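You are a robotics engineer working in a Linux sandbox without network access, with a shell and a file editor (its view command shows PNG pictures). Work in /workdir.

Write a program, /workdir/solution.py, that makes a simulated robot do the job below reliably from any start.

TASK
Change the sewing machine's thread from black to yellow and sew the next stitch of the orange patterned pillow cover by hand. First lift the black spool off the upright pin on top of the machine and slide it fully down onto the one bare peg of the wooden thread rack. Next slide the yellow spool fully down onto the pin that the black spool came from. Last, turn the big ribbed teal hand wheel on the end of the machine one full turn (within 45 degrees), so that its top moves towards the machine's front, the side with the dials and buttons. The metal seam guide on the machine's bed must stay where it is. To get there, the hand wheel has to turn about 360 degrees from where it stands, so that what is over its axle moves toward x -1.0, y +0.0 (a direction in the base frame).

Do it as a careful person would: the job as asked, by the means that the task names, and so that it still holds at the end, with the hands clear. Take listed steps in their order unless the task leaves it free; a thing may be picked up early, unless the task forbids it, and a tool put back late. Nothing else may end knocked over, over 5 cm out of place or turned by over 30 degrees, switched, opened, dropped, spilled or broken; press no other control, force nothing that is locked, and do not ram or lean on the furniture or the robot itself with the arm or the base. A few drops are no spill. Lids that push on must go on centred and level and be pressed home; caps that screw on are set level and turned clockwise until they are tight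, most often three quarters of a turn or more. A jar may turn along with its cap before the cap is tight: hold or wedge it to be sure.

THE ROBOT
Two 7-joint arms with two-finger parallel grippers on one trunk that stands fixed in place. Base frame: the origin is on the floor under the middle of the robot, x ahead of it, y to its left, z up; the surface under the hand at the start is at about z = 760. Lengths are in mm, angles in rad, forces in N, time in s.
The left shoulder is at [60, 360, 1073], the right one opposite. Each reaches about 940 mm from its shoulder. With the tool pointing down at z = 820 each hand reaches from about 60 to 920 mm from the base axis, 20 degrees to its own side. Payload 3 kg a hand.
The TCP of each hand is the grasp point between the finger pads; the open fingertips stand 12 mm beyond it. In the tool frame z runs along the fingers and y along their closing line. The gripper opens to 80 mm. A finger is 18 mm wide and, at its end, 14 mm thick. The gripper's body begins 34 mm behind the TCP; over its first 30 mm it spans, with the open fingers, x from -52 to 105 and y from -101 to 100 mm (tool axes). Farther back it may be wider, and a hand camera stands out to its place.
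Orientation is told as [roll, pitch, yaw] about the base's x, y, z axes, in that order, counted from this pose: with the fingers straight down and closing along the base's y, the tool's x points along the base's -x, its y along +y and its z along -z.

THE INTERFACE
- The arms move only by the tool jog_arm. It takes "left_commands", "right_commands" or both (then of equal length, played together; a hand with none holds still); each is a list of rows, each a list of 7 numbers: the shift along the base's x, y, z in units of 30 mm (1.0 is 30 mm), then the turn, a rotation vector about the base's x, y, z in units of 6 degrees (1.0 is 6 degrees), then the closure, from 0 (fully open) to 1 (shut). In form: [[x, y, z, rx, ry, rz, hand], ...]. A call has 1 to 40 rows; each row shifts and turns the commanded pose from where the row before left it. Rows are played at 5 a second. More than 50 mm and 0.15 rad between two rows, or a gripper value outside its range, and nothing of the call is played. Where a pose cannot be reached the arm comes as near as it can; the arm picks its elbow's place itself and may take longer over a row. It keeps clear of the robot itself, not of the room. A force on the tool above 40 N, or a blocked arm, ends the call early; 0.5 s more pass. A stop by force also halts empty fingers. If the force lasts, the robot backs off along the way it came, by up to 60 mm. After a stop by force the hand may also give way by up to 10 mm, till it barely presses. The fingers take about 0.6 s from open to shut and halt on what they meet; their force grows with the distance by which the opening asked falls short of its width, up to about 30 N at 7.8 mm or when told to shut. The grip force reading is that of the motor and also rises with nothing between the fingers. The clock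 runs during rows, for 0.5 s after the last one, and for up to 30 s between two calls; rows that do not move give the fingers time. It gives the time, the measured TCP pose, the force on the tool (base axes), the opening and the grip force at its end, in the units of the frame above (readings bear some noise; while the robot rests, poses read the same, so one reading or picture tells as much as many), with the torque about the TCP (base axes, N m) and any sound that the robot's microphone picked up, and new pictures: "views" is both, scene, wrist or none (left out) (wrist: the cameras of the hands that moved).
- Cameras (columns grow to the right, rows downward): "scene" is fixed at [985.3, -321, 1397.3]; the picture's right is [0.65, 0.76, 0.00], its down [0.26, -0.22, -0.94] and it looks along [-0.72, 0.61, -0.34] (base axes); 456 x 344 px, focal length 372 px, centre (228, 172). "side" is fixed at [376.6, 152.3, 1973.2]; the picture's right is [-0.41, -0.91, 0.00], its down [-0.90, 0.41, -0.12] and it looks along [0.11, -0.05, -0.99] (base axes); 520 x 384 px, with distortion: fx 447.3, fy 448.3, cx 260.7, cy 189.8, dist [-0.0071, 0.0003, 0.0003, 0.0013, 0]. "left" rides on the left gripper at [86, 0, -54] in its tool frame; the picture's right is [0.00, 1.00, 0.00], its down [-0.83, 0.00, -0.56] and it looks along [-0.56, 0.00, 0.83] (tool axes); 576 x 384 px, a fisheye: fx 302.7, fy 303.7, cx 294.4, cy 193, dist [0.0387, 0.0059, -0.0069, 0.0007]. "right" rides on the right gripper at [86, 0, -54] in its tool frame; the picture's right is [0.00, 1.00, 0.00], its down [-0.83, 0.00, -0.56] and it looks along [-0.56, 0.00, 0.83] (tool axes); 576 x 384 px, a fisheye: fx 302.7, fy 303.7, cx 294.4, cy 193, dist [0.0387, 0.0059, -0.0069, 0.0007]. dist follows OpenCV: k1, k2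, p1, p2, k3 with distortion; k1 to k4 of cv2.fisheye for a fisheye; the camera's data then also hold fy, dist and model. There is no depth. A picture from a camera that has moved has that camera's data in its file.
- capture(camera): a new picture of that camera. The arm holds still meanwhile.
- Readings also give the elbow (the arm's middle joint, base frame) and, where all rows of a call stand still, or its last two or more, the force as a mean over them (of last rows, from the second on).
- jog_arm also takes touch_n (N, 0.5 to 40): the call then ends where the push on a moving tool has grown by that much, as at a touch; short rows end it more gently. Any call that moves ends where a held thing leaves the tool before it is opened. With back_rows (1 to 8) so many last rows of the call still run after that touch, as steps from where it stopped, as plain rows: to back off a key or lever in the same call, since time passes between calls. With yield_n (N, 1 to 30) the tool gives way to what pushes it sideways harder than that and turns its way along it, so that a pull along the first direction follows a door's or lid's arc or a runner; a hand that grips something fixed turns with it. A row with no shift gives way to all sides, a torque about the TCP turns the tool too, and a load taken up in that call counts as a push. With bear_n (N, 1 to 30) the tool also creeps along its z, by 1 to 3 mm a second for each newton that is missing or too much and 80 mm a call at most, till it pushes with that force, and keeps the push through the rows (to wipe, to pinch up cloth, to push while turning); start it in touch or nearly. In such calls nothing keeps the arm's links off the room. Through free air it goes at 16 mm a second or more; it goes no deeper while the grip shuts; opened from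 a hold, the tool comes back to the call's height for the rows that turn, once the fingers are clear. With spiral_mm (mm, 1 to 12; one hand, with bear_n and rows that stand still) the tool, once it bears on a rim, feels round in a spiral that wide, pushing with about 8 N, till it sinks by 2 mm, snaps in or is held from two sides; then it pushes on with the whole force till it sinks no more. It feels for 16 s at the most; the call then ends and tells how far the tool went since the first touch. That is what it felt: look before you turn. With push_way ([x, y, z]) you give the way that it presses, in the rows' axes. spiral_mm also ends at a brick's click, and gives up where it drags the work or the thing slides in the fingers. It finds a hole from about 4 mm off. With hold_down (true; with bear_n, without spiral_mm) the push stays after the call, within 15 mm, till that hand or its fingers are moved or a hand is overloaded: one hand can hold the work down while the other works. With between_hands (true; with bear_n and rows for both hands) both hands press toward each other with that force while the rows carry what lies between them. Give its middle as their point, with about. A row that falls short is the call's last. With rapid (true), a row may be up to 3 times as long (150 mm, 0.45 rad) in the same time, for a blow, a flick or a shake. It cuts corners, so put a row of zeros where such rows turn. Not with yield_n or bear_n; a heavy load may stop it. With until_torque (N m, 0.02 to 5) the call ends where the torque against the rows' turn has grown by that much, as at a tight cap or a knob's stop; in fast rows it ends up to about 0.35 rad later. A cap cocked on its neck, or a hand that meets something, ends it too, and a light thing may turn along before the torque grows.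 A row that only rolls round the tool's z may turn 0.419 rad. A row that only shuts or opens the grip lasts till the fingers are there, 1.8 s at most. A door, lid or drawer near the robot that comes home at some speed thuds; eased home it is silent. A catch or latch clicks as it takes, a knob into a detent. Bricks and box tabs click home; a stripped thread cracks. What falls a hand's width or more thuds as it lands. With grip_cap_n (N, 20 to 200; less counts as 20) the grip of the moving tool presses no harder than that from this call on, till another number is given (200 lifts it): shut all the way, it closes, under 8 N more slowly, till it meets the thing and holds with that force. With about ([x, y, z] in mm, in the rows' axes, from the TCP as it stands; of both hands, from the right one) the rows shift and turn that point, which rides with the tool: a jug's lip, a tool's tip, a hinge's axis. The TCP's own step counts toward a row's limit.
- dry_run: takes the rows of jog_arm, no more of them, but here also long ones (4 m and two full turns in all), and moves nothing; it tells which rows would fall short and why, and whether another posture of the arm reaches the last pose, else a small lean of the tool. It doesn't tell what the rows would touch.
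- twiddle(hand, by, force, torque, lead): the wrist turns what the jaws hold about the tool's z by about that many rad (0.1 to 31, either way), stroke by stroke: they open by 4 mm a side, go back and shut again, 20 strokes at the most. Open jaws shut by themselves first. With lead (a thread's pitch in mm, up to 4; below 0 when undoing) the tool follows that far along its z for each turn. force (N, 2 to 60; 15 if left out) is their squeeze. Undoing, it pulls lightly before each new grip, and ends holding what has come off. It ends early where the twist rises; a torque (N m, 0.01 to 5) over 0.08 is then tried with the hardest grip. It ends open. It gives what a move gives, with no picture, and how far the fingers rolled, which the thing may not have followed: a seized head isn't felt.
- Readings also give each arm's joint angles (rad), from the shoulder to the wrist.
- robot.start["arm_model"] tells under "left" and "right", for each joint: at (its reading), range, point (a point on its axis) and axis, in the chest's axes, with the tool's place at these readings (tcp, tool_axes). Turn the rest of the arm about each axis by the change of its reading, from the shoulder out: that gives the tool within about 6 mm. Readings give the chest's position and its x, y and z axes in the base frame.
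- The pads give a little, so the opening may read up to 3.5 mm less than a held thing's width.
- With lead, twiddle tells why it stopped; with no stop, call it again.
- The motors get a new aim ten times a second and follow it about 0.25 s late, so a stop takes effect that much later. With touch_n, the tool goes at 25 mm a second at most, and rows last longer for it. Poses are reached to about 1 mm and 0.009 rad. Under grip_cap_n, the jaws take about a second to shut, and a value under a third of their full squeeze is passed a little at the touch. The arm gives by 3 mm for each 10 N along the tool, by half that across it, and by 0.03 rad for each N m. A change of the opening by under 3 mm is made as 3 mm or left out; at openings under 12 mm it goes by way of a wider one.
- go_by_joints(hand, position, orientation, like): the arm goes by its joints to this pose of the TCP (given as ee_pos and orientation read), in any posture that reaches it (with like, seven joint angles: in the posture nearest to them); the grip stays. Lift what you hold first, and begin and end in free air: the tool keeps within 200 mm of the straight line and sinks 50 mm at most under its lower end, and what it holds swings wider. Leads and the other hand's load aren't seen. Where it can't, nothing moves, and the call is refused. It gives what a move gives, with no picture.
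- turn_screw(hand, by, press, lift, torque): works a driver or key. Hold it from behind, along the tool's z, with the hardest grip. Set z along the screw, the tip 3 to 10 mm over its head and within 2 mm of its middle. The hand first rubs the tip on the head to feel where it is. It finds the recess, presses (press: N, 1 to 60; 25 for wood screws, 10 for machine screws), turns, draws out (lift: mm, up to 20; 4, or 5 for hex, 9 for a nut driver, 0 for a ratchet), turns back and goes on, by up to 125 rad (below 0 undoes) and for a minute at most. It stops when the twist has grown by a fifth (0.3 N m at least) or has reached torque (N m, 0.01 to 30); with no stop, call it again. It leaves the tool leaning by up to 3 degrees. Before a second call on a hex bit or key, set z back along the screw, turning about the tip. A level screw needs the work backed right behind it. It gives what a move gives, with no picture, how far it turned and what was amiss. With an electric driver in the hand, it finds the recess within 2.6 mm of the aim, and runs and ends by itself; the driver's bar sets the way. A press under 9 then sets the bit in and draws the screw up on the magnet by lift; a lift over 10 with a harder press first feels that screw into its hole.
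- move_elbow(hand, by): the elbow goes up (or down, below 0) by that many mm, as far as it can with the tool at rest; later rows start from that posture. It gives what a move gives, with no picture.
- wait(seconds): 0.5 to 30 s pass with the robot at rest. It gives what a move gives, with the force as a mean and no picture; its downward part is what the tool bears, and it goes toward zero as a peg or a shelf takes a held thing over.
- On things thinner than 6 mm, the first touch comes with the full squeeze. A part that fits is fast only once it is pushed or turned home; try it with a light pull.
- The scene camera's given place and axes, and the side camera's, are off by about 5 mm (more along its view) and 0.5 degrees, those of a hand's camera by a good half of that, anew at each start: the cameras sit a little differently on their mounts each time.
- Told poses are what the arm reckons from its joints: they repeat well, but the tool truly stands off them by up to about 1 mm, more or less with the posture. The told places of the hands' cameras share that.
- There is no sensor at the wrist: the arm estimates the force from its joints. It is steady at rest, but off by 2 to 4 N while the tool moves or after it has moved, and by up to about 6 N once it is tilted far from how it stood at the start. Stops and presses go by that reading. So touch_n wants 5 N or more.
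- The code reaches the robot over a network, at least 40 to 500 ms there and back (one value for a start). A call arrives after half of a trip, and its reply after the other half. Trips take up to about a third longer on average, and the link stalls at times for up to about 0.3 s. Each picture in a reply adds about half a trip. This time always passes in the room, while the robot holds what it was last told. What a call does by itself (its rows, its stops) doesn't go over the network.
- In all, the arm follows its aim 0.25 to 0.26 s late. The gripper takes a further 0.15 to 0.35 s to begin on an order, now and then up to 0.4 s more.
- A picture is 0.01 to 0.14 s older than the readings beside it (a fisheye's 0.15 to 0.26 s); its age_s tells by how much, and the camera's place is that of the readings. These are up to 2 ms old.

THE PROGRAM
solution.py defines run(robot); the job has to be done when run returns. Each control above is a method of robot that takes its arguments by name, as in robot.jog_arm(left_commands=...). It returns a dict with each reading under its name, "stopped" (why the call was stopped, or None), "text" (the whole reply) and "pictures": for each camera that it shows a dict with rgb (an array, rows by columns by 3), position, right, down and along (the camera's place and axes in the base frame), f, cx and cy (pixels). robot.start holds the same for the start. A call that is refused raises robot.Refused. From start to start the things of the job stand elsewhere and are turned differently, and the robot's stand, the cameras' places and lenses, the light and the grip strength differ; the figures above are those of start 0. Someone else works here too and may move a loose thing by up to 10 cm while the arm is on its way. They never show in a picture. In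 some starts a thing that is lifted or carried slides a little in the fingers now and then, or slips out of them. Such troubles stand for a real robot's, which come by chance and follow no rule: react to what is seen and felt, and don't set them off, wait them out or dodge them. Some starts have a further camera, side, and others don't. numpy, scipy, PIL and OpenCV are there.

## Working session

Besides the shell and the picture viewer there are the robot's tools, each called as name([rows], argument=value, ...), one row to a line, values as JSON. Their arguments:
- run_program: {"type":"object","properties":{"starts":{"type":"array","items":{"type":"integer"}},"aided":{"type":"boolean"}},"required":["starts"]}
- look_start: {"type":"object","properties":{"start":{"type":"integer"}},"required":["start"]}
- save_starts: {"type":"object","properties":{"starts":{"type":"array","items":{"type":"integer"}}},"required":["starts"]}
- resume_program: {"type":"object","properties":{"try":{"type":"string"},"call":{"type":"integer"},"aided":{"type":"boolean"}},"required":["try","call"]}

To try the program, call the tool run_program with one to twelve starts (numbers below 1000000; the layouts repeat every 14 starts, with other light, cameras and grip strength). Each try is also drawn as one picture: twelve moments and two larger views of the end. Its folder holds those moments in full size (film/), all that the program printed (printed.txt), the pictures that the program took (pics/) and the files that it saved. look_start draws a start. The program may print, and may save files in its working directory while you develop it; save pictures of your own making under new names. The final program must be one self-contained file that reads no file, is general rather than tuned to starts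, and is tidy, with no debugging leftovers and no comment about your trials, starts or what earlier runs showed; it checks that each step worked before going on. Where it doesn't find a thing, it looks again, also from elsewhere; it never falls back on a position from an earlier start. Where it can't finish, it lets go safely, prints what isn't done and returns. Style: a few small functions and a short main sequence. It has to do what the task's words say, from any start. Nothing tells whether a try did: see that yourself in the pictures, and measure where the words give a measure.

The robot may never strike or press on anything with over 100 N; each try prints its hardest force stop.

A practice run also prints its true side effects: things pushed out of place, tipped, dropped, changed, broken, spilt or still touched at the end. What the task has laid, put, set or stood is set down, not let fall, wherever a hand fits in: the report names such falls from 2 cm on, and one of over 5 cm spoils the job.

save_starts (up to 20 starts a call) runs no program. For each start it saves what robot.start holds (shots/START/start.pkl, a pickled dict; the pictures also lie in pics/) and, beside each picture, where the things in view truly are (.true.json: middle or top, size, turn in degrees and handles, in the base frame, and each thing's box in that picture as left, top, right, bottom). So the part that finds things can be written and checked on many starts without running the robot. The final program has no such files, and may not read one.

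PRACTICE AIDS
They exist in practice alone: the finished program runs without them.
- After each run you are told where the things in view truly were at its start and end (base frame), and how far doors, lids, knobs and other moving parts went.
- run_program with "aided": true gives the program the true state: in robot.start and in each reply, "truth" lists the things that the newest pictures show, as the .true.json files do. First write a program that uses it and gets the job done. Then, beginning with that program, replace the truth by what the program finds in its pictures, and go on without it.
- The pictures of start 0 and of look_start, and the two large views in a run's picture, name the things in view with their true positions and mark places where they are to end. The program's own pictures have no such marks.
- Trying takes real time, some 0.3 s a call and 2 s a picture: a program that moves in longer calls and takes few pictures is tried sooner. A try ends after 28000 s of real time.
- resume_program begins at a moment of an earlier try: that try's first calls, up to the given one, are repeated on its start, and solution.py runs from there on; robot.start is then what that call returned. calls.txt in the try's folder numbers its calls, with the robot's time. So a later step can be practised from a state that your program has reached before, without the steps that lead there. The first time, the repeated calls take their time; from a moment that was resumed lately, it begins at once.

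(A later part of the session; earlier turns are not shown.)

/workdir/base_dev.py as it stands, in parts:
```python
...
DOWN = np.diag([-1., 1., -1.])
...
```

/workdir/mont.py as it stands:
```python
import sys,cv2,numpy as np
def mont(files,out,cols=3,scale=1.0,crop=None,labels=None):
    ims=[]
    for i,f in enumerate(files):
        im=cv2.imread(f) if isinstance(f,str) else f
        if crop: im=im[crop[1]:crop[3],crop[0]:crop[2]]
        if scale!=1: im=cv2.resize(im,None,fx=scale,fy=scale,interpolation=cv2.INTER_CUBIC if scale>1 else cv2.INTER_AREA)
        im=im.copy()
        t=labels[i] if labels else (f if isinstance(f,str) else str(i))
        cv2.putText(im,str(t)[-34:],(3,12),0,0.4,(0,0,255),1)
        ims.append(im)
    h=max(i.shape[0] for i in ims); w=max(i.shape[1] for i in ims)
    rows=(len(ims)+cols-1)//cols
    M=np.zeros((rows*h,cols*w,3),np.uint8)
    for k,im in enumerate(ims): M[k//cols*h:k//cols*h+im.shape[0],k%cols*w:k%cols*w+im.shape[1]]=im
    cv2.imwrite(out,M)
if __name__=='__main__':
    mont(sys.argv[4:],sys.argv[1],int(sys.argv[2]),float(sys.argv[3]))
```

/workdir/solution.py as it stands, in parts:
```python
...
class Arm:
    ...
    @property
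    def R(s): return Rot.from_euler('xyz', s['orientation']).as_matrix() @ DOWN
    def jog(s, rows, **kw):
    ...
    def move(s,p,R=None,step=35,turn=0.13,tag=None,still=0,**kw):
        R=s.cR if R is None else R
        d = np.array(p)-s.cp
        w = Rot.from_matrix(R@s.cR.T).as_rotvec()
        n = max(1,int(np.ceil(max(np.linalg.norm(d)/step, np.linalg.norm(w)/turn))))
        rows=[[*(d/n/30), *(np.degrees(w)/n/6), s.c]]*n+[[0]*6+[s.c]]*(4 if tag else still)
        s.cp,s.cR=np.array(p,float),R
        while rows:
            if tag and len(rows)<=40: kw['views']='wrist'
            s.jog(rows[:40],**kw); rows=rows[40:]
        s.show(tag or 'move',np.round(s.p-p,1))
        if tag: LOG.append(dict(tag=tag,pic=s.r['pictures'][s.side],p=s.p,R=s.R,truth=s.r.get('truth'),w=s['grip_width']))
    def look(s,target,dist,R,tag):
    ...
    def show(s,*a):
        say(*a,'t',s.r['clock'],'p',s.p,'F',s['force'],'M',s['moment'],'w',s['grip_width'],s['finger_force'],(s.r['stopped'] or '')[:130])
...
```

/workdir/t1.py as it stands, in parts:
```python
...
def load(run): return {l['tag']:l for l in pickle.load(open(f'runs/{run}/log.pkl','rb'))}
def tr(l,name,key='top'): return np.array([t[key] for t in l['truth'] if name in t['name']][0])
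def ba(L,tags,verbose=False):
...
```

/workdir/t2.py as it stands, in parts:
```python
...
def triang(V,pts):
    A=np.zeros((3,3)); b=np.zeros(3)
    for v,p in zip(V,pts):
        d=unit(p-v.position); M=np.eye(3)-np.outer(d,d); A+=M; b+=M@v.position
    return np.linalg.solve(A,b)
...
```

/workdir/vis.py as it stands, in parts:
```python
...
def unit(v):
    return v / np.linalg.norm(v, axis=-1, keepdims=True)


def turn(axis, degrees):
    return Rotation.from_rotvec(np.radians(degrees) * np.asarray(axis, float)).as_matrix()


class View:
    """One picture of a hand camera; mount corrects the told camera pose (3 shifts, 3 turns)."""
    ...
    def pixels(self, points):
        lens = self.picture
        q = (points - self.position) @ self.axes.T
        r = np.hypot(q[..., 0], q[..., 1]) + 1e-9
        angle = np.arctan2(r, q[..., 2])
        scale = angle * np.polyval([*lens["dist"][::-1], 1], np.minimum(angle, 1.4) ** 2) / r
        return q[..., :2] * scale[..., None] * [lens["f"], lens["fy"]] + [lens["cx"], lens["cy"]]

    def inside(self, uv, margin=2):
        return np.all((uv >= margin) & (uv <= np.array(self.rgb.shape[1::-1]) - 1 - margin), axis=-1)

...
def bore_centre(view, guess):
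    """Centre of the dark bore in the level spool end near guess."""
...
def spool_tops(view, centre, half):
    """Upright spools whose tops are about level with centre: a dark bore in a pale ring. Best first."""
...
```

View /workdir/view/a.png

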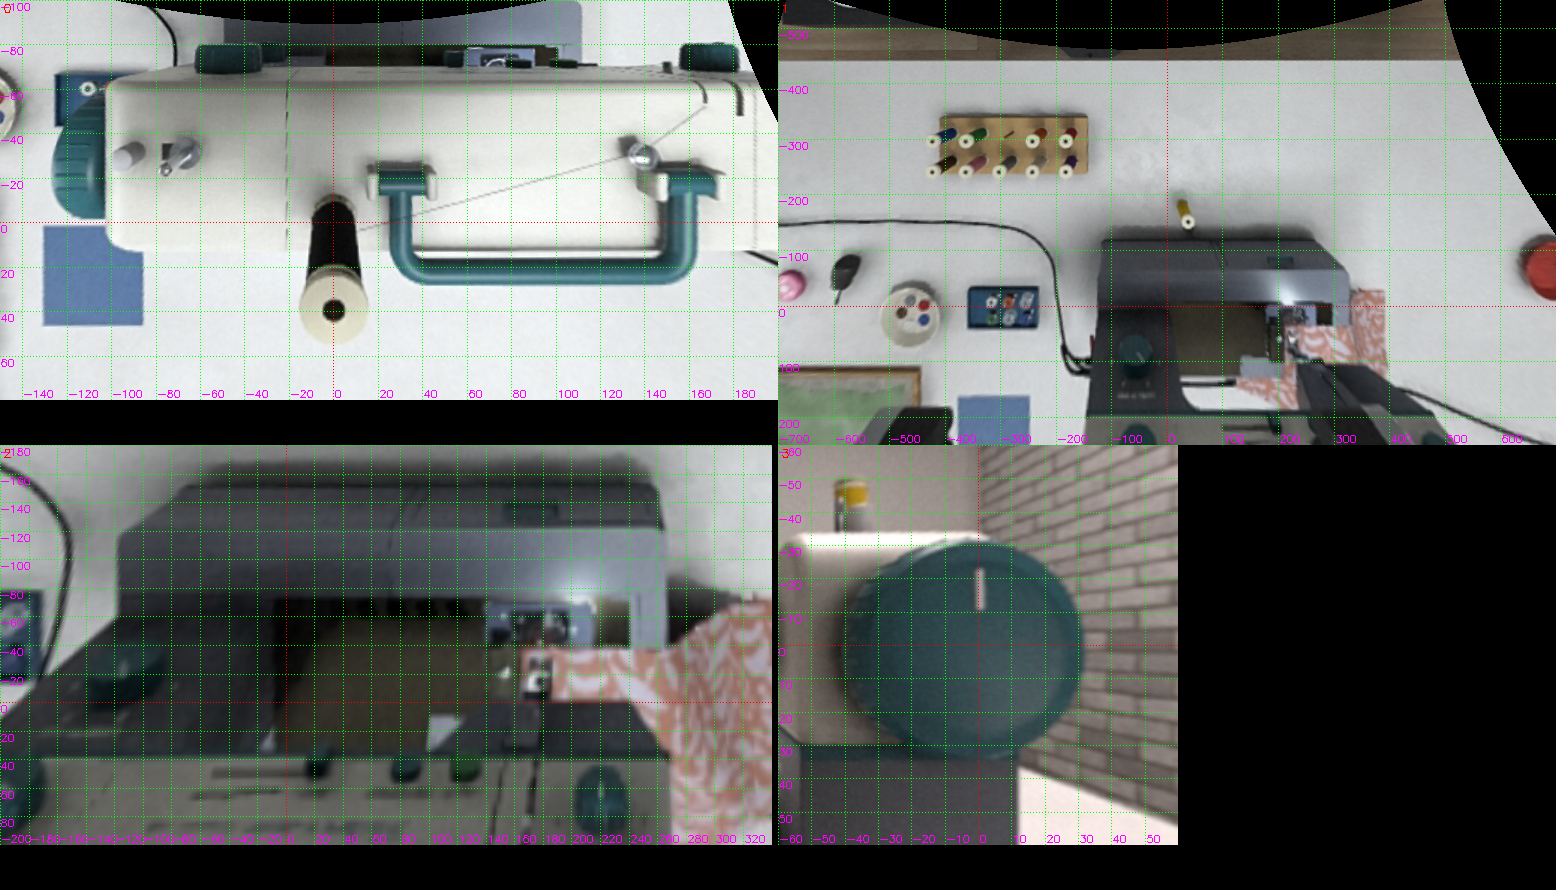

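View /workdir/view/b.png

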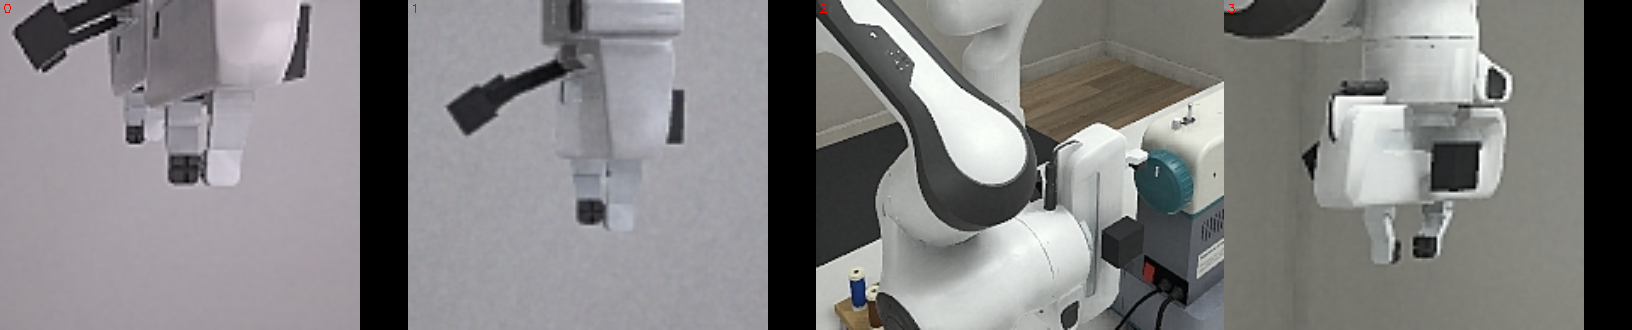

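```bash
cd /workdir
cat >> vis.py <<'E'


THREAD_RADIUS, THREAD_HALF, FLANGE_RADIUS, SPOOL_HALF, BORE_RADIUS = 9.6, 22.3, 10.3, 28.0, 3.2


def facing(centre, axis, eye):
    """Unit vectors across a cylinder toward the eye and sideways, and the eye's offsets along and from the axis."""
    along = np.sum((eye - centre) * axis, axis=-1, keepdims=True)
    across = eye - centre - along * axis + 1e-6
    return unit(across), np.cross(axis, unit(across)), along, np.linalg.norm(across, axis=-1, keepdims=True)


def side_edges(centre, axis, radius, heights, eye):
    """The two outline edges of a cylinder, as rows of point, tangent and way to the dark side."""
    front, side, _, distance = facing(centre, axis, eye)
    cos = min(radius / distance[0], 0.99)
    return np.array([(centre + h * axis + radius * out, axis, -out)
                     for out in (cos * front + s * np.sqrt(1 - cos ** 2) * side for s in (-1, 1)) for h in heights])


def round_edges(centre, axis, radius, angles, eye, dark=None):
    front, side, _, _ = facing(centre, axis, eye)
    out = np.outer(np.cos(angles), front) + np.outer(np.sin(angles), side)
    return np.stack([centre + radius * out, np.cross(axis, out), -out if dark is None else out * 0 + dark], axis=1)


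def spool_edges(pose, eye, seen_from):
    """Edges of a spool's thread and bore; pose is its centre and the vector from there to one end."""
    centre, axis = pose[:3], unit(pose[3:])
    _, _, along, distance = facing(seen_from[:3], unit(seen_from[3:]), eye)
    along, heights, edges = along[0], np.linspace(-THREAD_HALF + 1.5, THREAD_HALF - 1.5, 18), []
    for end in (-1, 1):
        beyond = end * along - THREAD_HALF
        heights = heights[end * heights < THREAD_HALF - 1 - 4 * max(beyond, 0) / distance[0]]
        edges.append(round_edges(centre + end * THREAD_HALF * axis, axis, FLANGE_RADIUS if beyond > 0 else THREAD_RADIUS,
                                 np.linspace(-1.1, 1.1, 17), eye, -end * axis))
        if end * along - SPOOL_HALF > 0.3 * distance[0]:
            edges.append(round_edges(centre + end * SPOOL_HALF * axis, axis, BORE_RADIUS, np.arange(12) * np.pi / 6, eye))
    return np.concatenate(edges + [side_edges(centre, axis, THREAD_RADIUS, heights, eye).reshape(-1, 3, 3)])


def find_edges(view, image, edges, reach):
    """For each model edge: its normal in the picture, the nearest dark-to-light step on it, and that step's weight."""
    uv = view.pixels(edges[:, 0])
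    tangent = unit(view.pixels(edges[:, 0] + 0.1 * edges[:, 1]) - uv + 1e-9)
    normal = tangent[:, ::-1] * [1, -1]
    normal *= -np.sign(np.sum(normal * (view.pixels(edges[:, 0] + 0.1 * edges[:, 2]) - uv), axis=1))[:, None]
    steps = np.arange(-reach - 3, reach + 3.01, 0.25)
    lines = (uv[:, None] + steps[:, None] * normal[:, None]).astype(np.float32)
    profile = np.mean([cv2.remap(image, lines + np.float32(s * tangent[:, None]), None, cv2.INTER_LINEAR,
                                 borderMode=cv2.BORDER_REPLICATE) for s in (-1, 0, 1)], axis=0)
    slope = 4 * ndimage.gaussian_filter1d(profile, 3, axis=1, order=1, mode="nearest")
    best = 12 + np.argmax((slope * np.exp(-0.3 * (steps / reach) ** 2))[:, 12:-12], axis=1)
    before, peak, after = (slope[np.arange(len(best)), best + k] for k in (-1, 0, 1))
    offset = steps[best] + 0.25 * np.clip((after - before) / np.maximum(2 * (2 * peak - before - after), 1e-3), -1, 1)
    weight = np.clip(peak / (0.04 * profile.max(axis=1) + 2) - 0.3, 0, 1) * (np.abs(offset) < reach)
    return normal, uv + offset[:, None] * normal, weight * view.inside(uv, 3)


def fit_edges(views, shade, model, start, spread, reaches=(5, 3, 2, 1.5)):
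    """Fit model(x, eye, x_before) to the edges in shade(rgb). Returns x and the share of its edges that were found."""
    images, x = [np.ascontiguousarray(shade(v.rgb), np.float32) for v in views], np.array(start, float)
    for reach in reaches:
        before = x
        found = [find_edges(v, image, model(x, v.position, x), reach) for v, image in zip(views, images)]

        def misses(x):
            return [np.sum((v.pixels(model(x, v.position, before)[:, 0]) - uv) * normal, axis=1)
                    for v, (normal, uv, _) in zip(views, found)]

        weights = np.concatenate([weight for _, _, weight in found])
        x = least_squares(lambda x: np.r_[np.concatenate(misses(x)) * weights, 0.3 * (x - start) / spread], x,
                          loss="cauchy", f_scale=0.2 * reach, x_scale=spread, diff_step=1e-6, max_nfev=12).x
    return x, float(np.mean(weights * (np.abs(np.concatenate(misses(x))) < 0.9)))


def blue(rgb):
    return rgb[..., 2]
E
cat > t4.py <<'E'
from t2 import *
import vis
def draw(v,edges,k=3,half=(70,100)):
    uv=v.pixels(edges[:,0]); c=np.clip(uv.mean(0).astype(int),half,np.array(v.rgb.shape[1::-1])-half); o=c-half
    im=np.clip(v.rgb[o[1]:o[1]+2*half[1],o[0]:o[0]+2*half[0],::-1]*1.3,0,255).astype(np.uint8)
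    im=cv2.resize(im,None,fx=k,fy=k,interpolation=cv2.INTER_CUBIC)
    for p in (uv-o+0.5)*k-0.5: cv2.circle(im,tuple(np.round(p).astype(int)),1,(0,0,255),-1)
    return im
if __name__=='__main__':
  for s in (1,2,4,7):
    L=load(f'006_start{s}'); m=ba(L,['cal%d'%i for i in range(6)]); pin=tr(L['black0'],'spool pin')
    for col in ('black','yel'):
        if col=='yel' and s==4: continue
        c0=pin+[0,0,28] if col=='black' else np.array([t['centre'] for t in L['yel0']['truth'] if t['name']=='thread spool' and t['centre'][2]<795][0])
        V=[View(L[col+'%d'%i]['pic'],m) for i in range(3)]
        top=triang(V,[bore_centre(v,c0+[0,0,28]) for v in V]); ref=top-[0,0,28]
        t=time.time(); x,q=fit_edges(V,blue,spool_edges,np.r_[c0,0,0,28],np.full(6,10.)); print(s,col,'3 views',x[:3]-ref,28*unit(x[3:])[:2],'%.2f %.2fs'%(q,time.time()-t))
        # free shape
        def model(y,eye,b):
            vis.THREAD_RADIUS,vis.THREAD_HALF,vis.FLANGE_RADIUS,vis.BORE_RADIUS=y[:4]
            return spool_edges(np.r_[ref,0,0,28],eye,np.r_[ref,0,0,28])
        keep=vis.THREAD_RADIUS,vis.THREAD_HALF,vis.FLANGE_RADIUS,vis.BORE_RADIUS
        try:
            y,q=fit_edges(V+[View(L[col+'_open']['pic'],m)],blue,model,np.array(keep),np.full(4,3.)); print('      shape',y,q)
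        except Exception as e: print('      shape fail')
        vis.THREAD_RADIUS,vis.THREAD_HALF,vis.FLANGE_RADIUS,vis.BORE_RADIUS=keep
        l=L[col+'_shut']; off=(ref-l['p'])@l['R']
        for tag in [col+'_open',col+'_shut',col+'_lift']+[t for t in L if t.startswith('peg_v' if col=='black' else 'pin_v')]:
            l=L[tag]
            if l['w']<10: continue
            c=l['p']+l['R']@off
            x,q=fit_edges([View(l['pic'],m)],blue,spool_edges,np.r_[c,-28*l['R'][:,2]],np.full(6,10.))
            a=28*unit(x[3:])
            print('     ',tag,'bottom',x[:3]-a-(c+28*l['R'][:,2]),'top',x[:3]+a-(c-28*l['R'][:,2]),'%.2f'%q)
E
python3 t4.py
```

```text
1 black 3 views [ 0.13 -0.05 -0.12] [-0.16  0.13] 0.94 0.21s
      shape [ 9.46 22.24 10.39  3.34] 0.9167376756668091
      black_open bottom [ 1.38 -0.4  -0.43] top [ 0.69 -0.24 -0.43] 0.91
      black_shut bottom [ 1.71  0.13 -0.91] top [ 1.54  0.12 -0.91] 0.90
      black_lift bottom [ 1.12  0.31 -1.  ] top [ 1.55  0.3  -1.  ] 0.89
      peg_v0 bottom [ 1.23  0.43 -1.02] top [ 1.27  0.39 -1.02] 0.89
      peg_v1 bottom [ 1.22  0.3  -0.98] top [ 1.36  0.31 -0.98] 0.88
      peg_v2 bottom [ 1.19  0.58 -1.09] top [ 1.41  0.58 -1.09] 0.86
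1 yel 3 views [-0.17  0.04 -0.21] [0.14 0.03] 0.88 0.26s
      shape [ 9.52 22.11 10.33  3.36] 0.8891797661781311
      yel_open bottom [ 0.79  0.01 -0.6 ] top [ 0.33  0.15 -0.6 ] 0.90
      yel_shut bottom [0.79 0.01 0.66] top [0.01 0.06 0.66] 0.75
2 black 3 views [ 0.02 -0.09 -0.08] [-0.14  0.1 ] 0.92 0.23s
      shape [ 9.47 22.39 10.54  3.3 ] 0.8721133470535278
      black_open bottom [ 0.49 -0.13 -0.42] top [ 0.9  -0.17 -0.42] 0.76
      black_shut bottom [ 0.25  0.19 -0.15] top [ 1.15  1.01 -0.16] 0.82
      black_lift bottom [ 0.57  0.37 -0.09] top [ 1.57  1.16 -0.1 ] 0.78
      peg_v0 bottom [ 0.62  0.45 -0.28] top [ 1.98  1.08 -0.3 ] 0.82
      peg_v1 bottom [ 0.6   0.7  -0.67] top [ 1.97  1.26 -0.69] 0.80
      peg_v2 bottom [ 0.58  0.53 -0.63] top [ 1.88  1.08 -0.64] 0.80
2 yel 3 views [ 0.12 -0.11 -0.2 ] [-0.18  0.13] 0.93 0.31s
      shape [ 9.46 22.35 10.57  3.28] 0.8908435106277466
      yel_open bottom [ 0.59 -0.04  0.06] top [0.2  0.32 0.06] 0.79
      yel_shut bottom [ 0.58  0.03 -0.24] top [ 0.43  0.25 -0.24] 0.85
      yel_lift bottom [ 0.7   0.1  -2.16] top [ 2.66  0.37 -2.18] 0.81
      pin_v0 bottom [ 0.12 -0.09 -1.26] top [ 1.45  0.16 -1.27] 0.82
      pin_v1 bottom [ 0.25  0.13 -1.12] top [ 1.4   0.41 -1.12] 0.81
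      pin_v2 bottom [ 0.03 -0.1  -0.9 ] top [ 1.06  0.14 -0.91] 0.80
4 black 3 views [ 0.2  -0.03 -0.02] [-0.33  0.03] 0.94 0.34s
      shape [ 9.35 22.17 10.51  3.2 ] 0.9246775507926941
      black_open bottom [ 1.35 -0.26 -1.66] top [ 2.35 -0.31 -1.67] 0.85
      black_shut bottom [ 1.65  0.42 -2.22] top [ 3.28  0.48 -2.24] 0.86
      black_lift bottom [-0.13  0.67  0.65] top [-1.05  0.84  0.64] 0.84
7 black 3 views [ 0.12 -0.07 -0.05] [-0.14  0.09] 0.94 0.19s
      shape [ 9.49 22.21 10.35  3.34] 0.9170438051223755
      black_open bottom [ 0.76  0.19 -0.57] top [ 0.8   0.31 -0.57] 0.93
      black_shut bottom [ 0.92  0.81 -1.08] top [ 1.49  1.24 -1.09] 0.90
      black_lift bottom [-0.07  0.64 -0.32] top [-0.23  1.02 -0.32] 0.86
      peg_v0 bottom [ 0.83  0.6  -1.56] top [ 1.34  0.9  -1.56] 0.86
      peg_v1 bottom [ 0.73  0.98 -1.36] top [ 1.2   1.34 -1.37] 0.86
      peg_v2 bottom [ 0.48  1.   -1.11] top [ 0.88  1.36 -1.12] 0.86
7 yel 3 views [ 0.03 -0.02  0.13] [-0.18  0.03] 0.89 0.28s
      shape fail
      yel_open bottom [ 0.11 -0.06 -0.39] top [ 0.38 -0.07 -0.39] 0.81
      yel_shut bottom [ 0.02 -0.3   0.01] top [-0.2  -0.11  0.01] 0.84
      yel_lift bottom [-0.33 -0.58 -0.1 ] top [-0.64 -0.39 -0.1 ] 0.72
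      pin_v0 bottom [-0.22 -0.4  -0.2 ] top [-0.32 -0.1  -0.2 ] 0.81
      pin_v1 bottom [-0.14 -0.63 -0.24] top [-0.36 -0.38 -0.24] 0.82
      pin_v2 bottom [ 0.22 -0.5  -0.32] top [-0.05 -0.08 -0.32] 0.82
```

```bash
cd /workdir; cat > t5.py <<'E'
from t4 import *
D=[]
for s in (1,2,4,7):
    L=load(f'006_start{s}'); m=ba(L,['cal%d'%i for i in range(6)]); pin=tr(L['black0'],'spool pin')
    for col in ('black','yel'):
        if col=='yel' and s==4: continue
        c0=pin+[0,0,28] if col=='black' else np.array([t['centre'] for t in L['yel0']['truth'] if t['name']=='thread spool' and t['centre'][2]<795][0])
        V=[View(L[col+'%d'%i]['pic'],m) for i in range(3)]
        top=triang(V,[bore_centre(v,c0+[0,0,28]) for v in V])
        D.append((s,col,L,m,V,top-[0,0,28]))
pickle.dump(D,open('D.pkl','wb'))
for g in (1,1.5,2.2):
    print('gamma',g)
    for s,col,L,m,V,ref in D:
        row=[]
        for v in (V[2],View(L[col+'_open']['pic'],m)):
            pose=np.r_[ref,0,0,28]; E=spool_edges(pose,v.position,pose)
            n,uv,w=find_edges(v,np.ascontiguousarray(255*(v.rgb[...,2]/255)**g),E,3)
            off=np.sum((uv-v.pixels(E[:,0]))*n,1)
            k=[slice(0,17),slice(17,34),slice(34,46),slice(46,None)]
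            row.append([np.sum((off*w)[i])/(np.sum(w[i])+1e-6) for i in k])
        print(' ',s,col.ljust(5),'far lowarc,toparc,bore,sides',np.array(row[0]),'near',np.array(row[1]))
ims=[]
for s,col,L,m,V,ref in [D[i] for i in (0,2,3,4,5,6)]:
    tag=col+'_lift'; l=L[tag]; k=L[col+'_shut']; c=l['p']+l['R']@((ref-k['p'])@k['R']); v=View(l['pic'],m)
    x,q=fit_edges([v],blue,spool_edges,np.r_[c,-28*l['R'][:,2]],np.full(6,10.)); ims.append(draw(v,spool_edges(x,v.position,x),3,(50,90)))
mont(ims,'view/a.png',6)
E
python3 t5.py
```

```text
gamma 1
  1 black far lowarc,toparc,bore,sides [-0.32 -0.17  0.29 -0.24] near [-1.12 -0.09  0.32 -0.44]
  1 yel   far lowarc,toparc,bore,sides [ 0.38  0.05  0.28 -0.05] near [-0.48 -0.44  0.4  -0.4 ]
  2 black far lowarc,toparc,bore,sides [-0.26 -0.29  0.21 -0.32] near [-0.57  0.06  0.   -0.3 ]
  2 yel   far lowarc,toparc,bore,sides [ 0.02 -0.71  0.17 -0.24] near [-0.53 -0.17 -0.07 -0.49]
  4 black far lowarc,toparc,bore,sides [-0.53 -0.42  0.03 -0.44] near [-0.38 -0.82  0.13 -0.62]
  7 black far lowarc,toparc,bore,sides [-0.49  0.2   0.31 -0.23] near [-0.45 -0.14  0.41 -0.38]
  7 yel   far lowarc,toparc,bore,sides [-0.69 -0.22  0.28 -0.13] near [ 0.31 -0.33  0.4  -0.69]
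gamma 1.5
  1 black far lowarc,toparc,bore,sides [-0.16 -0.08  0.46 -0.04] near [-0.91  0.06  0.39 -0.21]
  1 yel   far lowarc,toparc,bore,sides [0.59 0.19 0.45 0.16] near [-0.23 -0.22  0.5  -0.2 ]
  2 black far lowarc,toparc,bore,sides [-0.03 -0.14  0.48 -0.07] near [-0.24  0.28  0.    0.07]
  2 yel   far lowarc,toparc,bore,sides [ 0.3  -0.63  0.4  -0.  ] near [-0.33  0.06  0.05 -0.22]
  4 black far lowarc,toparc,bore,sides [-0.29 -0.27  0.34 -0.15] near [ 0.01 -0.53  0.39 -0.23]
  7 black far lowarc,toparc,bore,sides [-0.31  0.29  0.49 -0.03] near [-0.21  0.03  0.54 -0.19]
  7 yel   far lowarc,toparc,bore,sides [ 0.1  -0.13  0.46  0.07] near [ 0.47 -0.14  0.51 -0.34]
gamma 2.2
  1 black far lowarc,toparc,bore,sides [0.01 0.01 0.63 0.16] near [-0.71  0.22  0.47  0.02]
  1 yel   far lowarc,toparc,bore,sides [0.82 0.14 0.64 0.38] near [0.01 0.01 0.62 0.13]
  2 black far lowarc,toparc,bore,sides [ 0.38 -0.02  0.73  0.16] near [-0.08  0.45  0.    0.31]
  2 yel   far lowarc,toparc,bore,sides [ 0.71 -0.5   0.63  0.25] near [-0.11  0.27  0.24  0.32]
  4 black far lowarc,toparc,bore,sides [-0.02 -0.12  0.63  0.12] near [ 0.32 -0.27  0.75  0.12]
  7 black far lowarc,toparc,bore,sides [-0.14  0.35  0.64  0.15] near [-0.01  0.18  0.71 -0.01]
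  7 yel   far lowarc,toparc,bore,sides [-0.21 -0.04  0.63  0.29] near [0.64 0.06 0.67 0.19]
```

View /workdir/view/a.png

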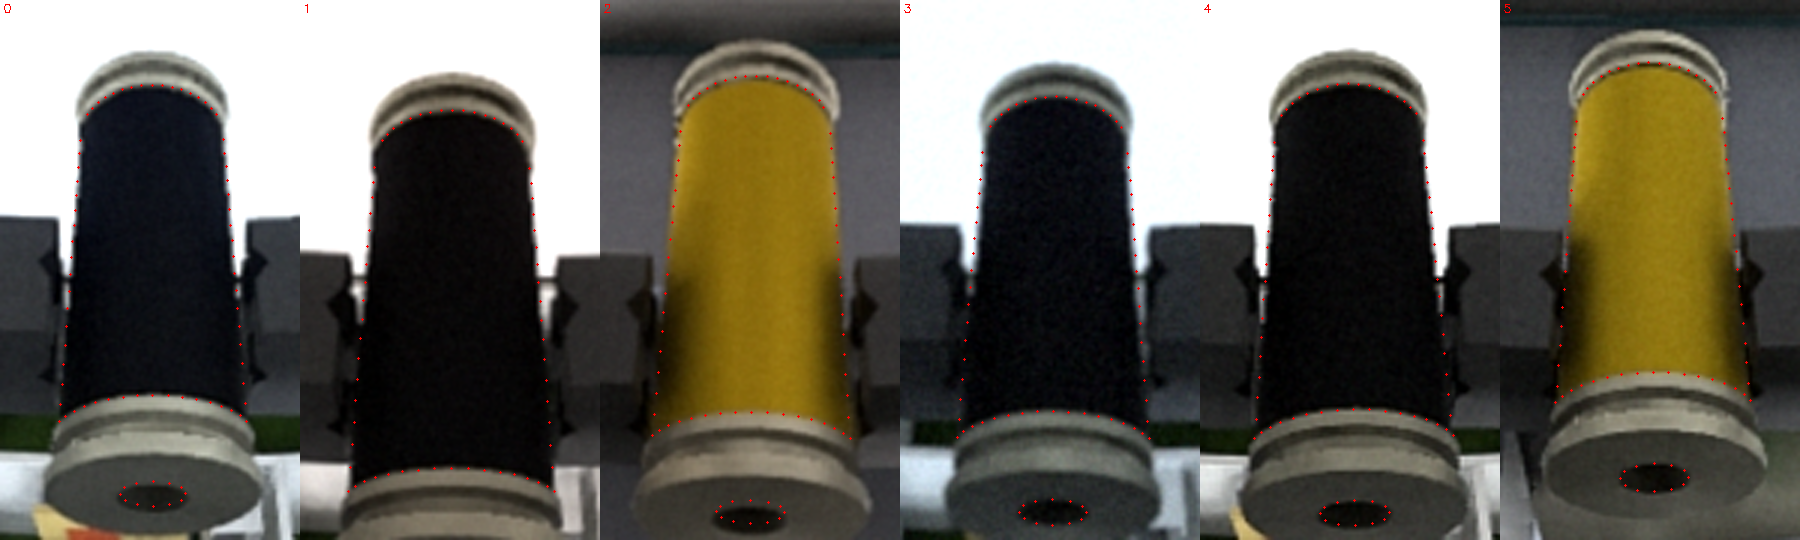

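```bash
cd /workdir; sed -i 's/= 9.6, 22.3, 10.3, 28.0, 3.2/= 9.46, 22.25, 10.4, 28.0, 3.3/' vis.py; cat >> vis.py <<'E'


def red(rgb):
    return rgb[..., 0]


def teal(rgb):
    return (np.minimum(rgb[..., 1], rgb[..., 2]) - rgb[..., 0]) / (rgb.max(-1) + 15)


RACK_SITES = np.array([(48 * row, 52 * place, 0) for row in (-0.5, 0.5) for place in range(-2, 3)])


def rack_lattice(tops):
    """The placing of the rack's ten sites that covers most of these tops: (sites, index of each one's top or -1)."""
    best, best_count = None, 0
    for a, b in np.argwhere(np.abs(np.linalg.norm(tops[:, None] - tops, axis=-1) - 104) < 9):
        step = tops[b] - tops[a]
        heading = turn(Z, np.degrees(np.arctan2(-step[0], step[1])))
        for anchor in RACK_SITES[[0, 1, 2, 5, 6, 7]]:
            sites = tops[a] + (RACK_SITES - anchor) @ heading.T
            gaps = np.linalg.norm(sites[:, None] - tops, axis=-1)
            count = np.sum(np.clip(1.2 - gaps.min(1) / 50, 0, 1.2) * (gaps.min(1) < 12))
            if count > best_count:
                best, best_count = (sites, np.where(gaps.min(1) < 12, gaps.argmin(1), -1)), count
    return best


def triangulate(views, points):
    """The point nearest to the sight lines from each view through its point."""
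    across = [np.eye(3) - np.outer(d, d) for d in (unit(p - v.position) for v, p in zip(views, points))]
    return np.linalg.solve(sum(across), sum(m @ v.position for m, v in zip(across, views)))
E
python3 t4.py | grep -E "open|v[0-2]|lift" | awk '{printf "%s", $0; if (NR%2==0) print ""}' | sed 's/bottom/b/g; s/   */ /g'
cat > t6.py <<'E'
from t4 import *
D=pickle.load(open('D.pkl','rb')); ims=[]
for s,col,L,m,V,ref in D:
    name='peg' if col=='black' else 'pin'
    if name+'_v0' not in L: continue
    W=[View(L[name+'_v%d'%i]['pic'],m) for i in range(3)]
    if name=='peg':
        c=tr(L['black_rack'],'peg'); v=View(L['black_rack']['pic'],m)
        tops=np.array([p for _,p in spool_tops(v,c+[24,0,57],170)]); sites,k=rack_lattice(tops)
        P=[]
        for i in k[k>=0]:
            o=[(u,bore_centre(u,tops[i])) for u in W+[v]]; o=[(u,p) for u,p in o if p is not None and np.linalg.norm(p-tops[i])<2.5]
            P.append(triangulate(*zip(*o)))
        P=np.array(P); A=np.c_[RACK_SITES[k>=0,:2],np.ones(9)]; co=np.linalg.lstsq(A,P,rcond=None)[0]
        ref=np.r_[RACK_SITES[k<0][0,:2],1]@co-[0,0,56]; print('lattice',ref-c,'res',np.abs(A@co-P).max())
    else:
        ref=[d for d in D if d[0]==s][0][5]-[0,0,28]
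    for shade in (red,blue):
      for use in ([0,1,2],[0,1]):
        model=lambda x,eye,b: side_edges(np.r_[x[:2],ref[2]],Z,x[2],np.linspace(8,34,14),eye)
        x,q=fit_edges([W[i] for i in use],shade,model,np.r_[ref[:2]+[1,-1],2.45],np.array([5,5,.3]))
        print(s,name,shade.__name__,use,x[:2]-ref[:2],'r %.2f q %.2f'%(x[2],q))
    for i in (0,1,2): ims.append(draw(W[i],model(x,W[i].position,x),3,(20,35)))
mont(ims,'view/a.png',15)
E
python3 t6.py
```

```text
 black_open b [ 0.63 -0.41 0.2 ] top [-0.21 -0.26 0.19] 0.98 black_lift b [0.03 0.3 0.23] top [-0.25 0.25 0.23] 1.00
 peg_v0 b [0.2 0.45 0.11] top [-0.4 0.31 0.1 ] 0.95 peg_v1 b [0.14 0.3 0.22] top [-0.42 0.24 0.22] 0.95
 peg_v2 b [0.06 0.59 0.2 ] top [-0.5 0.51 0.2 ] 0.96 yel_open b [ 0.11 -0. -0.05] top [-0.36 0.15 -0.05] 0.94
 black_open b [-0.42 -0.12 0.51] top [-0.67 -0.13 0.51] 0.76 black_lift b [-0.32 0.39 0.84] top [-0.04 1.19 0.83] 0.75
 peg_v0 b [-0.26 0.46 0.62] top [0.42 1.11 0.61] 0.81 peg_v1 b [-0.28 0.7 0.23] top [0.4 1.28 0.23] 0.78
 peg_v2 b [-0.29 0.54 0.27] top [0.32 1.09 0.27] 0.80 yel_open b [-0.18 -0.03 0.64] top [-0.66 0.33 0.64] 0.79
 yel_lift b [-0.77 0.14 -0.25] top [-0.3 0.36 -0.25] 0.77 pin_v0 b [-1.01 -0.09 0.11] top [-0.68 0.19 0.11] 0.88
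 pin_v1 b [-0.81 0.15 0.12] top [-0.49 0.39 0.12] 0.90 pin_v2 b [-1. -0.1 0.28] top [-0.75 0.16 0.28] 0.87
 black_open b [ 0.01 -0.23 0.05] top [-0.24 -0.27 0.05] 0.97 black_lift b [-0.36 0.66 0.5 ] top [-0.68 0.88 0.5 ] 0.95
 black_open b [-0.08 0.18 0.29] top [-0.47 0.31 0.29] 0.98 black_lift b [-0.7 0.61 0.21] top [-0.99 1. 0.21] 0.95
 peg_v0 b [-0.28 0.62 -0.25] top [-0.65 0.81 -0.25] 0.93 peg_v1 b [-0.38 0.98 -0.07] top [-0.77 1.29 -0.07] 0.96
 peg_v2 b [-0.59 1.02 0.11] top [-1. 1.24 0.11] 0.93 yel_open b [-0.59 -0.12 0.27] top [-0.52 -0.02 0.27] 0.89
 yel_lift b [-0.34 -0.64 -0.58] top [ 0.23 -0.43 -0.58] 0.75 pin_v0 b [-0.77 -0.43 0.19] top [-0.81 -0.12 0.19] 0.86
 pin_v1 b [-0.61 -0.66 -0.02] top [-0.6 -0.39 -0.02] 0.83 pin_v2 b [-0.25 -0.5 -0.09] top [-0.31 -0.13 -0.09] 0.84
lattice [0.18 0.45 1.54] res 129.78209067618434
1 peg red [0, 1, 2] [ 0.15 -0.13] r 2.23 q 0.90
1 peg red [0, 1] [ 0.11 -0.19] r 2.22 q 0.88
1 peg blue [0, 1, 2] [ 0.16 -0.11] r 2.24 q 0.95
1 peg blue [0, 1] [ 0.13 -0.17] r 2.22 q 0.94
lattice [ 0.73 -0.89  1.08] res 7.883127438765996
2 peg red [0, 1, 2] [-0.15  0.08] r 2.23 q 1.00
2 peg red [0, 1] [-0.15  0.07] r 2.20 q 1.00
2 peg blue [0, 1, 2] [-0.1   0.08] r 2.24 q 1.00
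2 peg blue [0, 1] [-0.11  0.07] r 2.20 q 1.00
2 pin red [0, 1, 2] [-0.08 -0.11] r 2.35 q 1.00
2 pin red [0, 1] [-0.08 -0.06] r 2.35 q 1.00
2 pin blue [0, 1, 2] [-0.08 -0.11] r 2.36 q 1.00
2 pin blue [0, 1] [-0.09 -0.06] r 2.36 q 1.00
lattice [-0.45  0.15  1.63] res 47.882437320033205
7 peg red [0, 1, 2] [-0.07  0.08] r 2.25 q 1.00
7 peg red [0, 1] [-0.08  0.06] r 2.19 q 1.00
7 peg blue [0, 1, 2] [-0.05  0.09] r 2.25 q 1.00
7 peg blue [0, 1] [-0.06  0.06] r 2.21 q 1.00
7 pin red [0, 1, 2] [-0.19 -0.05] r 2.38 q 1.00
7 pin red [0, 1] [-0.19 -0.02] r 2.37 q 1.00
7 pin blue [0, 1, 2] [-0.2  -0.05] r 2.38 q 1.00
7 pin blue [0, 1] [-0.2  -0.02] r 2.37 q 1.00
```

View /workdir/view/a.png

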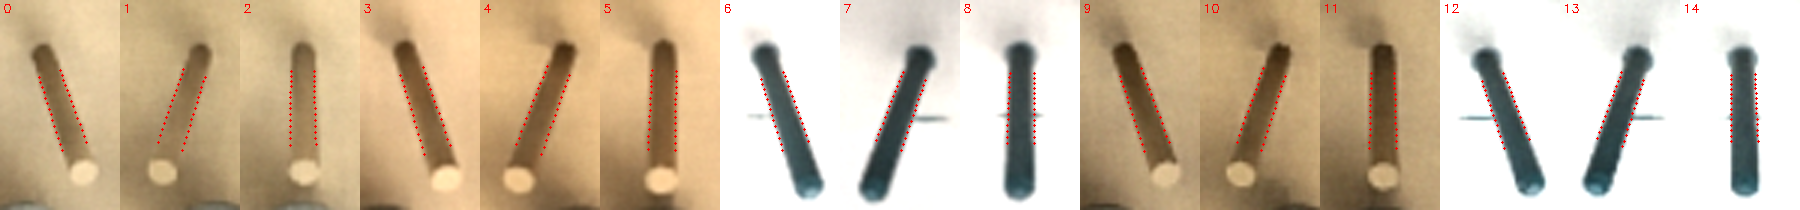

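```bash
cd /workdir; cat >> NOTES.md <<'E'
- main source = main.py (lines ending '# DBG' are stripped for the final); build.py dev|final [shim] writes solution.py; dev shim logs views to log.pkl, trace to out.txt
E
cat > main.py <<'E'
"""Change a sewing machine's thread from black to yellow, then turn its hand wheel once.

Lengths are in mm and angles in degrees. A tool pose is (x, y, z, roll, pitch, yaw) in the base frame.
A spool's pose is its centre followed by the vector from there to its upper end.
"""
from itertools import product

import cv2
import numpy as np
from scipy import ndimage
from scipy.optimize import least_squares
from scipy.spatial.transform import Rotation

X, Y, Z = np.eye(3)
DOWN = np.diag([-1.0, 1.0, -1.0])
CAMERA_PLACE, CAMERA_WAY = np.array([86.0, 0, -54]), np.array([-0.56, 0, 0.83])

SPOOL_HALF, FLANGE_RADIUS, BORE_RADIUS = 28.0, 10.4, 3.3
THREAD_HALF, THREAD_RADIUS = 22.25, 9.48
RACK_BOARD, RACK_HEIGHT = 14.0, 70.0
RACK_SITES = np.array([(48 * row, 52 * place, 0) for row in (-0.5, 0.5) for place in range(-2, 3)])

# The machine's shape, from the foot of its pin: x toward its back, y toward its needle end.
MACHINE_HEIGHT, BED_HEIGHT = 294.0, 80.0
MACHINE_BOXES = [((-122, -122, -294), (44, 267, -214)), ((-63, -122, -294), (40, 267, 0)),
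                 ((-80, -90, -165), (-63, 250, -20)), ((-49, -146, -83), (21, -122, -13)),
                 ((-28, 20, 0), (28, 170, 14)), ((-40, -105, 0), (-20, -58, 22))]
HANDLE = np.array([(22, y, 6) for y in range(45, 146, 5)] + [(x, y, 6) for x in (-15, -5, 5) for y in (31, 155)])
WHEEL_CENTRE, WHEEL_RADIUS, WHEEL_RIM, WHEEL_FACE = np.array([-14.0, -132, -48]), 34.5, 8.0, 12.0

GRIP_HEIGHT = 38.0
NUDGES = [(0, 0), (1.1, 0), (-1.1, 0), (0, 1.1), (0, -1.1), (2.2, 0), (-2.2, 0), (1.1, 1.1), (-1.1, -1.1),
          (1.1, -1.1), (-1.1, 1.1)]


class Trouble(Exception):
    """A step did not work."""


class NotFound(Trouble):
    """A thing was not seen from any viewpoint."""


# ---------------------------------------------------------------- geometry

def length(v):
    return np.linalg.norm(v, axis=-1)


def unit(v):
    return v / length(v)[..., None]


def wrap(degrees):
    return (degrees + 180) % 360 - 180


def heading(degrees):
    return Rotation.from_euler("z", degrees, degrees=True).as_matrix()


def tool_axes(angles):
    return Rotation.from_euler("xyz", angles, degrees=True).as_matrix() @ DOWN


def raised(pose, by):
    return pose + np.r_[by * Z, 0, 0, 0]


def standing_on(point):
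    return np.r_[point + SPOOL_HALF * Z, SPOOL_HALF * Z]


def foot(pose):
    return pose[:3] - pose[3:]


def upright(pose):
    return pose[5] > 0.95 * SPOOL_HALF


def plane(centre, half, step):
    s = np.arange(-half, half + step / 2, step)
    return centre + s[:, None, None] * X + s[None, :, None] * Y


def block(low, high, margin):
    """Balls (x, y, z, radius) that fill a box."""
    sides = [np.linspace(a, b, 2 + int(abs(b - a) / 22)) for a, b in zip(low, high)]
    return np.array([(*point, margin) for point in product(*sides)])


def facing(centre, axis, eye):
    """Unit vectors across a cylinder toward the eye and sideways, and the eye's offsets along and from its axis."""
    along = np.sum((eye - centre) * axis, axis=-1)
    across = eye - centre - along[..., None] * axis + 1e-6
    return unit(across), np.cross(axis, unit(across)), along, length(across)


# ---------------------------------------------------------------- pictures

class View:
    """A hand camera's picture; mount corrects the camera's told pose by three shifts and three turns."""

    def __init__(self, picture, mount):
        self.picture, self.rgb = picture, picture["rgb"].astype(np.float32)
        self.white = np.percentile(self.rgb.max(-1), 85)
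        self.set_mount(mount)

    def set_mount(self, mount):
        u, _, v = np.linalg.svd([self.picture[k] for k in ("right", "down", "along")])
        self.eye = self.picture["position"] + mount[:3] @ u @ v
        self.axes = Rotation.from_rotvec(mount[3:], degrees=True).as_matrix() @ u @ v

    def pixels(self, points):
        lens, q = self.picture, (points - self.eye) @ self.axes.T
        r = length(q[..., :2]) + 1e-9
        angle = np.arctan2(r, q[..., 2])
        scale = angle * np.polyval([*lens["dist"][::-1], 1], np.minimum(angle, 1.4) ** 2) / r
        return q[..., :2] * scale[..., None] * [lens["f"], lens["fy"]] + [lens["cx"], lens["cy"]]

    def shows(self, uv, margin):
        return np.all((uv >= margin) & (uv < np.array(self.rgb.shape[1::-1]) - margin), axis=-1)

    def colours(self, points):
        """The colours seen at a two-dimensional array of points; plain grey outside the picture."""
        return cv2.remap(self.rgb, self.pixels(points).astype(np.float32), None, cv2.INTER_LINEAR,
                         borderValue=[0.45 * self.white] * 3)


def black(rgb, white):
    return np.clip(1.5 - 4 * rgb.max(-1) / white, 0, 1)


def yellow(rgb, white):
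    r, g, b = np.moveaxis(rgb, -1, 0)
    return np.clip(4 * (np.minimum(r, 1.2 * g) - b) / (rgb.max(-1) + 0.04 * white) - 1.7, 0, 1)


def teal(rgb):
    return (np.minimum(rgb[..., 1], rgb[..., 2]) - rgb[..., 0]) / (rgb.max(-1) + 15)


def blue(rgb):
    return rgb[..., 2]


def bore_centre(view, guess):
    """The centre of the dark bore in the level spool end near guess."""
    for _ in range(3):
        grid = plane(guess, 8, 0.25)
        grey, r = view.colours(grid).mean(-1), length(grid - guess)
        light, dark = np.median(grey[(r > 5) & (r < 8)]), grey[r < 4].min()
        weight = np.clip(2 * (light - grey) / max(light - dark, 1) - 0.5, 1e-6, 1) * (r < 6)
        guess = np.tensordot(weight, grid, 2) / weight.sum()
    return guess


def spool_tops(view, centre, half):
    """The tops of upright spools about level with centre: dark bores in pale rings."""
    grid = plane(centre, half, 1.0)
    pale = cv2.GaussianBlur(view.colours(grid).min(-1), (0, 0), 1.0)
    ring = np.array([np.roll(pale, (round(7 * np.cos(a)), round(7 * np.sin(a))), (0, 1))
                     for a in np.radians(range(0, 360, 30))])
    score = (ring.min(0) - pale) / (ring.max(0) + 30) * view.shows(view.pixels(grid), 12)
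    peaks = grid[(score == ndimage.maximum_filter(score, 15)) & (score > 0.17)]
    return np.array([bore_centre(view, peak) for peak in peaks]).reshape(-1, 3)


def likeness(view, colour, poses):
    """How much each pose looks like a spool: thread colour in the middle, none on the flanges or beside it."""
    centres, axes = poses[:, :3], unit(poses[:, 3:])
    front, side, along, distance = facing(centres, axes, view.eye)
    spots = np.array([(s, 8, t) for s in (-17, -6, 6, 17) for t in (-5, 5)] + [(-25.5, 10, 0), (25.5, 10, 0)]
                     + [(s, 0, t) for s in (-15, 0, 15) for t in (-14, 14)], float)
    points = centres[:, None] + spots @ np.stack([axes, front, side], axis=1)
    seen = np.concatenate([colour(view.colours(part), view.white)
                           for part in np.array_split(points, len(points) // 30000 + 1)])
    return seen[:, :8].mean(1) - 0.35 * seen[:, 8:10].sum(1) - 0.7 * seen[:, 10:].mean(1)


def side_edges(centre, axis, radius, heights, eye):
    """A cylinder's two outline edges, as rows of (point, tangent, way to the dark side)."""
    front, side, _, distance = facing(centre, axis, eye)
    cos = min(radius / distance, 0.99)
    outward = [cos * front + sign * np.sqrt(1 - cos ** 2) * side for sign in (-1, 1)]
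    return np.array([(centre + h * axis + radius * out, axis, -out)
                     for out in outward for h in heights]).reshape(-1, 3, 3)


def round_edges(centre, axis, radius, angles, eye, dark=None):
    """A circle's edge at these angles from the eye's side; dark inside unless another way is given."""
    front, side, _, _ = facing(centre, axis, eye)
    out = np.outer(np.cos(np.radians(angles)), front) + np.outer(np.sin(np.radians(angles)), side)
    return np.stack([centre + radius * out, np.cross(axis, out), -out if dark is None else 0 * out + dark], axis=1)


def spool_edges(pose, eye, before):
    """The edges of a spool's thread and bore. Which of them show is judged from the pose before."""
    centre, axis = pose[:3], unit(pose[3:])
    _, _, along, distance = facing(before[:3], unit(before[3:]), eye)
    heights, edges = np.linspace(1.5 - THREAD_HALF, THREAD_HALF - 1.5, 18), []
    for end in (-1, 1):
        beyond = end * along - THREAD_HALF
        heights = heights[end * heights < THREAD_HALF - 1 - 4 * max(beyond, 0) / distance]
        radius = FLANGE_RADIUS if beyond > 0 else THREAD_RADIUS
        edges.append(round_edges(centre + end * THREAD_HALF * axis, axis, radius, range(-64, 65, 8), eye, -end * axis))
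        if end * along - SPOOL_HALF > 0.3 * distance:
            edges.append(round_edges(centre + end * SPOOL_HALF * axis, axis, BORE_RADIUS, range(0, 360, 30), eye))
    return np.concatenate(edges + [side_edges(centre, axis, THREAD_RADIUS, heights, eye)])


def find_edges(view, image, edges, reach):
    """For each model edge: its normal in the picture, the dark-to-light step near it, and that step's weight."""
    uv = view.pixels(edges[:, 0])
    tangent = unit(view.pixels(edges[:, 0] + 0.1 * edges[:, 1]) - uv + 1e-9)
    normal = tangent[:, ::-1] * [1, -1]
    normal *= -np.sign(np.sum(normal * (view.pixels(edges[:, 0] + 0.1 * edges[:, 2]) - uv), axis=1))[:, None]
    steps = np.arange(-reach - 3, reach + 3.01, 0.25)
    lines = uv[:, None] + steps[:, None] * normal[:, None]
    profile = np.mean([cv2.remap(image, np.float32(lines + s * tangent[:, None]), None, cv2.INTER_LINEAR,
                                 borderMode=cv2.BORDER_REPLICATE) for s in (-1, 0, 1)], axis=0)
    slope = 4 * ndimage.gaussian_filter1d(profile, 3, axis=1, order=1, mode="nearest")
    best = 12 + np.argmax((slope * np.exp(-0.3 * (steps / reach) ** 2))[:, 12:-12], axis=1)
    before, peak, after = (slope[np.arange(len(best)), best + k] for k in (-1, 0, 1))
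    offset = steps[best] + np.clip((after - before) / np.maximum(2 * (2 * peak - before - after), 1e-3), -1, 1) / 4
    weight = np.clip(peak / (0.04 * np.abs(profile).max(1) + 2) - 0.3, 0, 1) * (np.abs(offset) < reach)
    return normal, uv + offset[:, None] * normal, weight * view.shows(uv, 3)


def fit_edges(views, shade, model, start, spread, reaches=(6, 4, 2.5, 1.5)):
    """Fit model(x, eye, x before) to the edges in shade(rgb). Returns x and the share of its edges that were found."""
    images, x = [np.ascontiguousarray(shade(v.rgb), np.float32) for v in views], np.array(start, float)

    def misses(step):
        return np.concatenate([np.sum((v.pixels(model(x + step * spread, v.eye, x)[:, 0]) - uv) * normal, axis=1)
                               for v, (normal, uv, _) in zip(views, found)])

    for reach in reaches:
        found = [find_edges(v, image, model(x, v.eye, x), reach) for v, image in zip(views, images)]
        weights = np.concatenate([weight for _, _, weight in found])
        step = least_squares(lambda s: np.r_[weights * misses(s), 0.3 * (s + (x - start) / spread)], 0 * x,
                             loss="cauchy", f_scale=0.2 * reach, max_nfev=12).x
        support = np.mean(weights * (np.abs(misses(step)) < 0.9))
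        x = x + step * spread
    return x, support


def fit_spool(views, colour, guess):
    """A spool's pose near guess, and how well the pictures bear it out (0 to 1)."""
    pose, support = fit_edges(views, blue, spool_edges, guess, 10.0)
    pose = np.r_[pose[:3], SPOOL_HALF * unit(pose[3:])]
    looks = np.mean([likeness(v, colour, pose[None])[0] for v in views])
    trace("fit_spool", pose, support, looks, views=views, edges=lambda eye: spool_edges(pose, eye, pose))  # DBG
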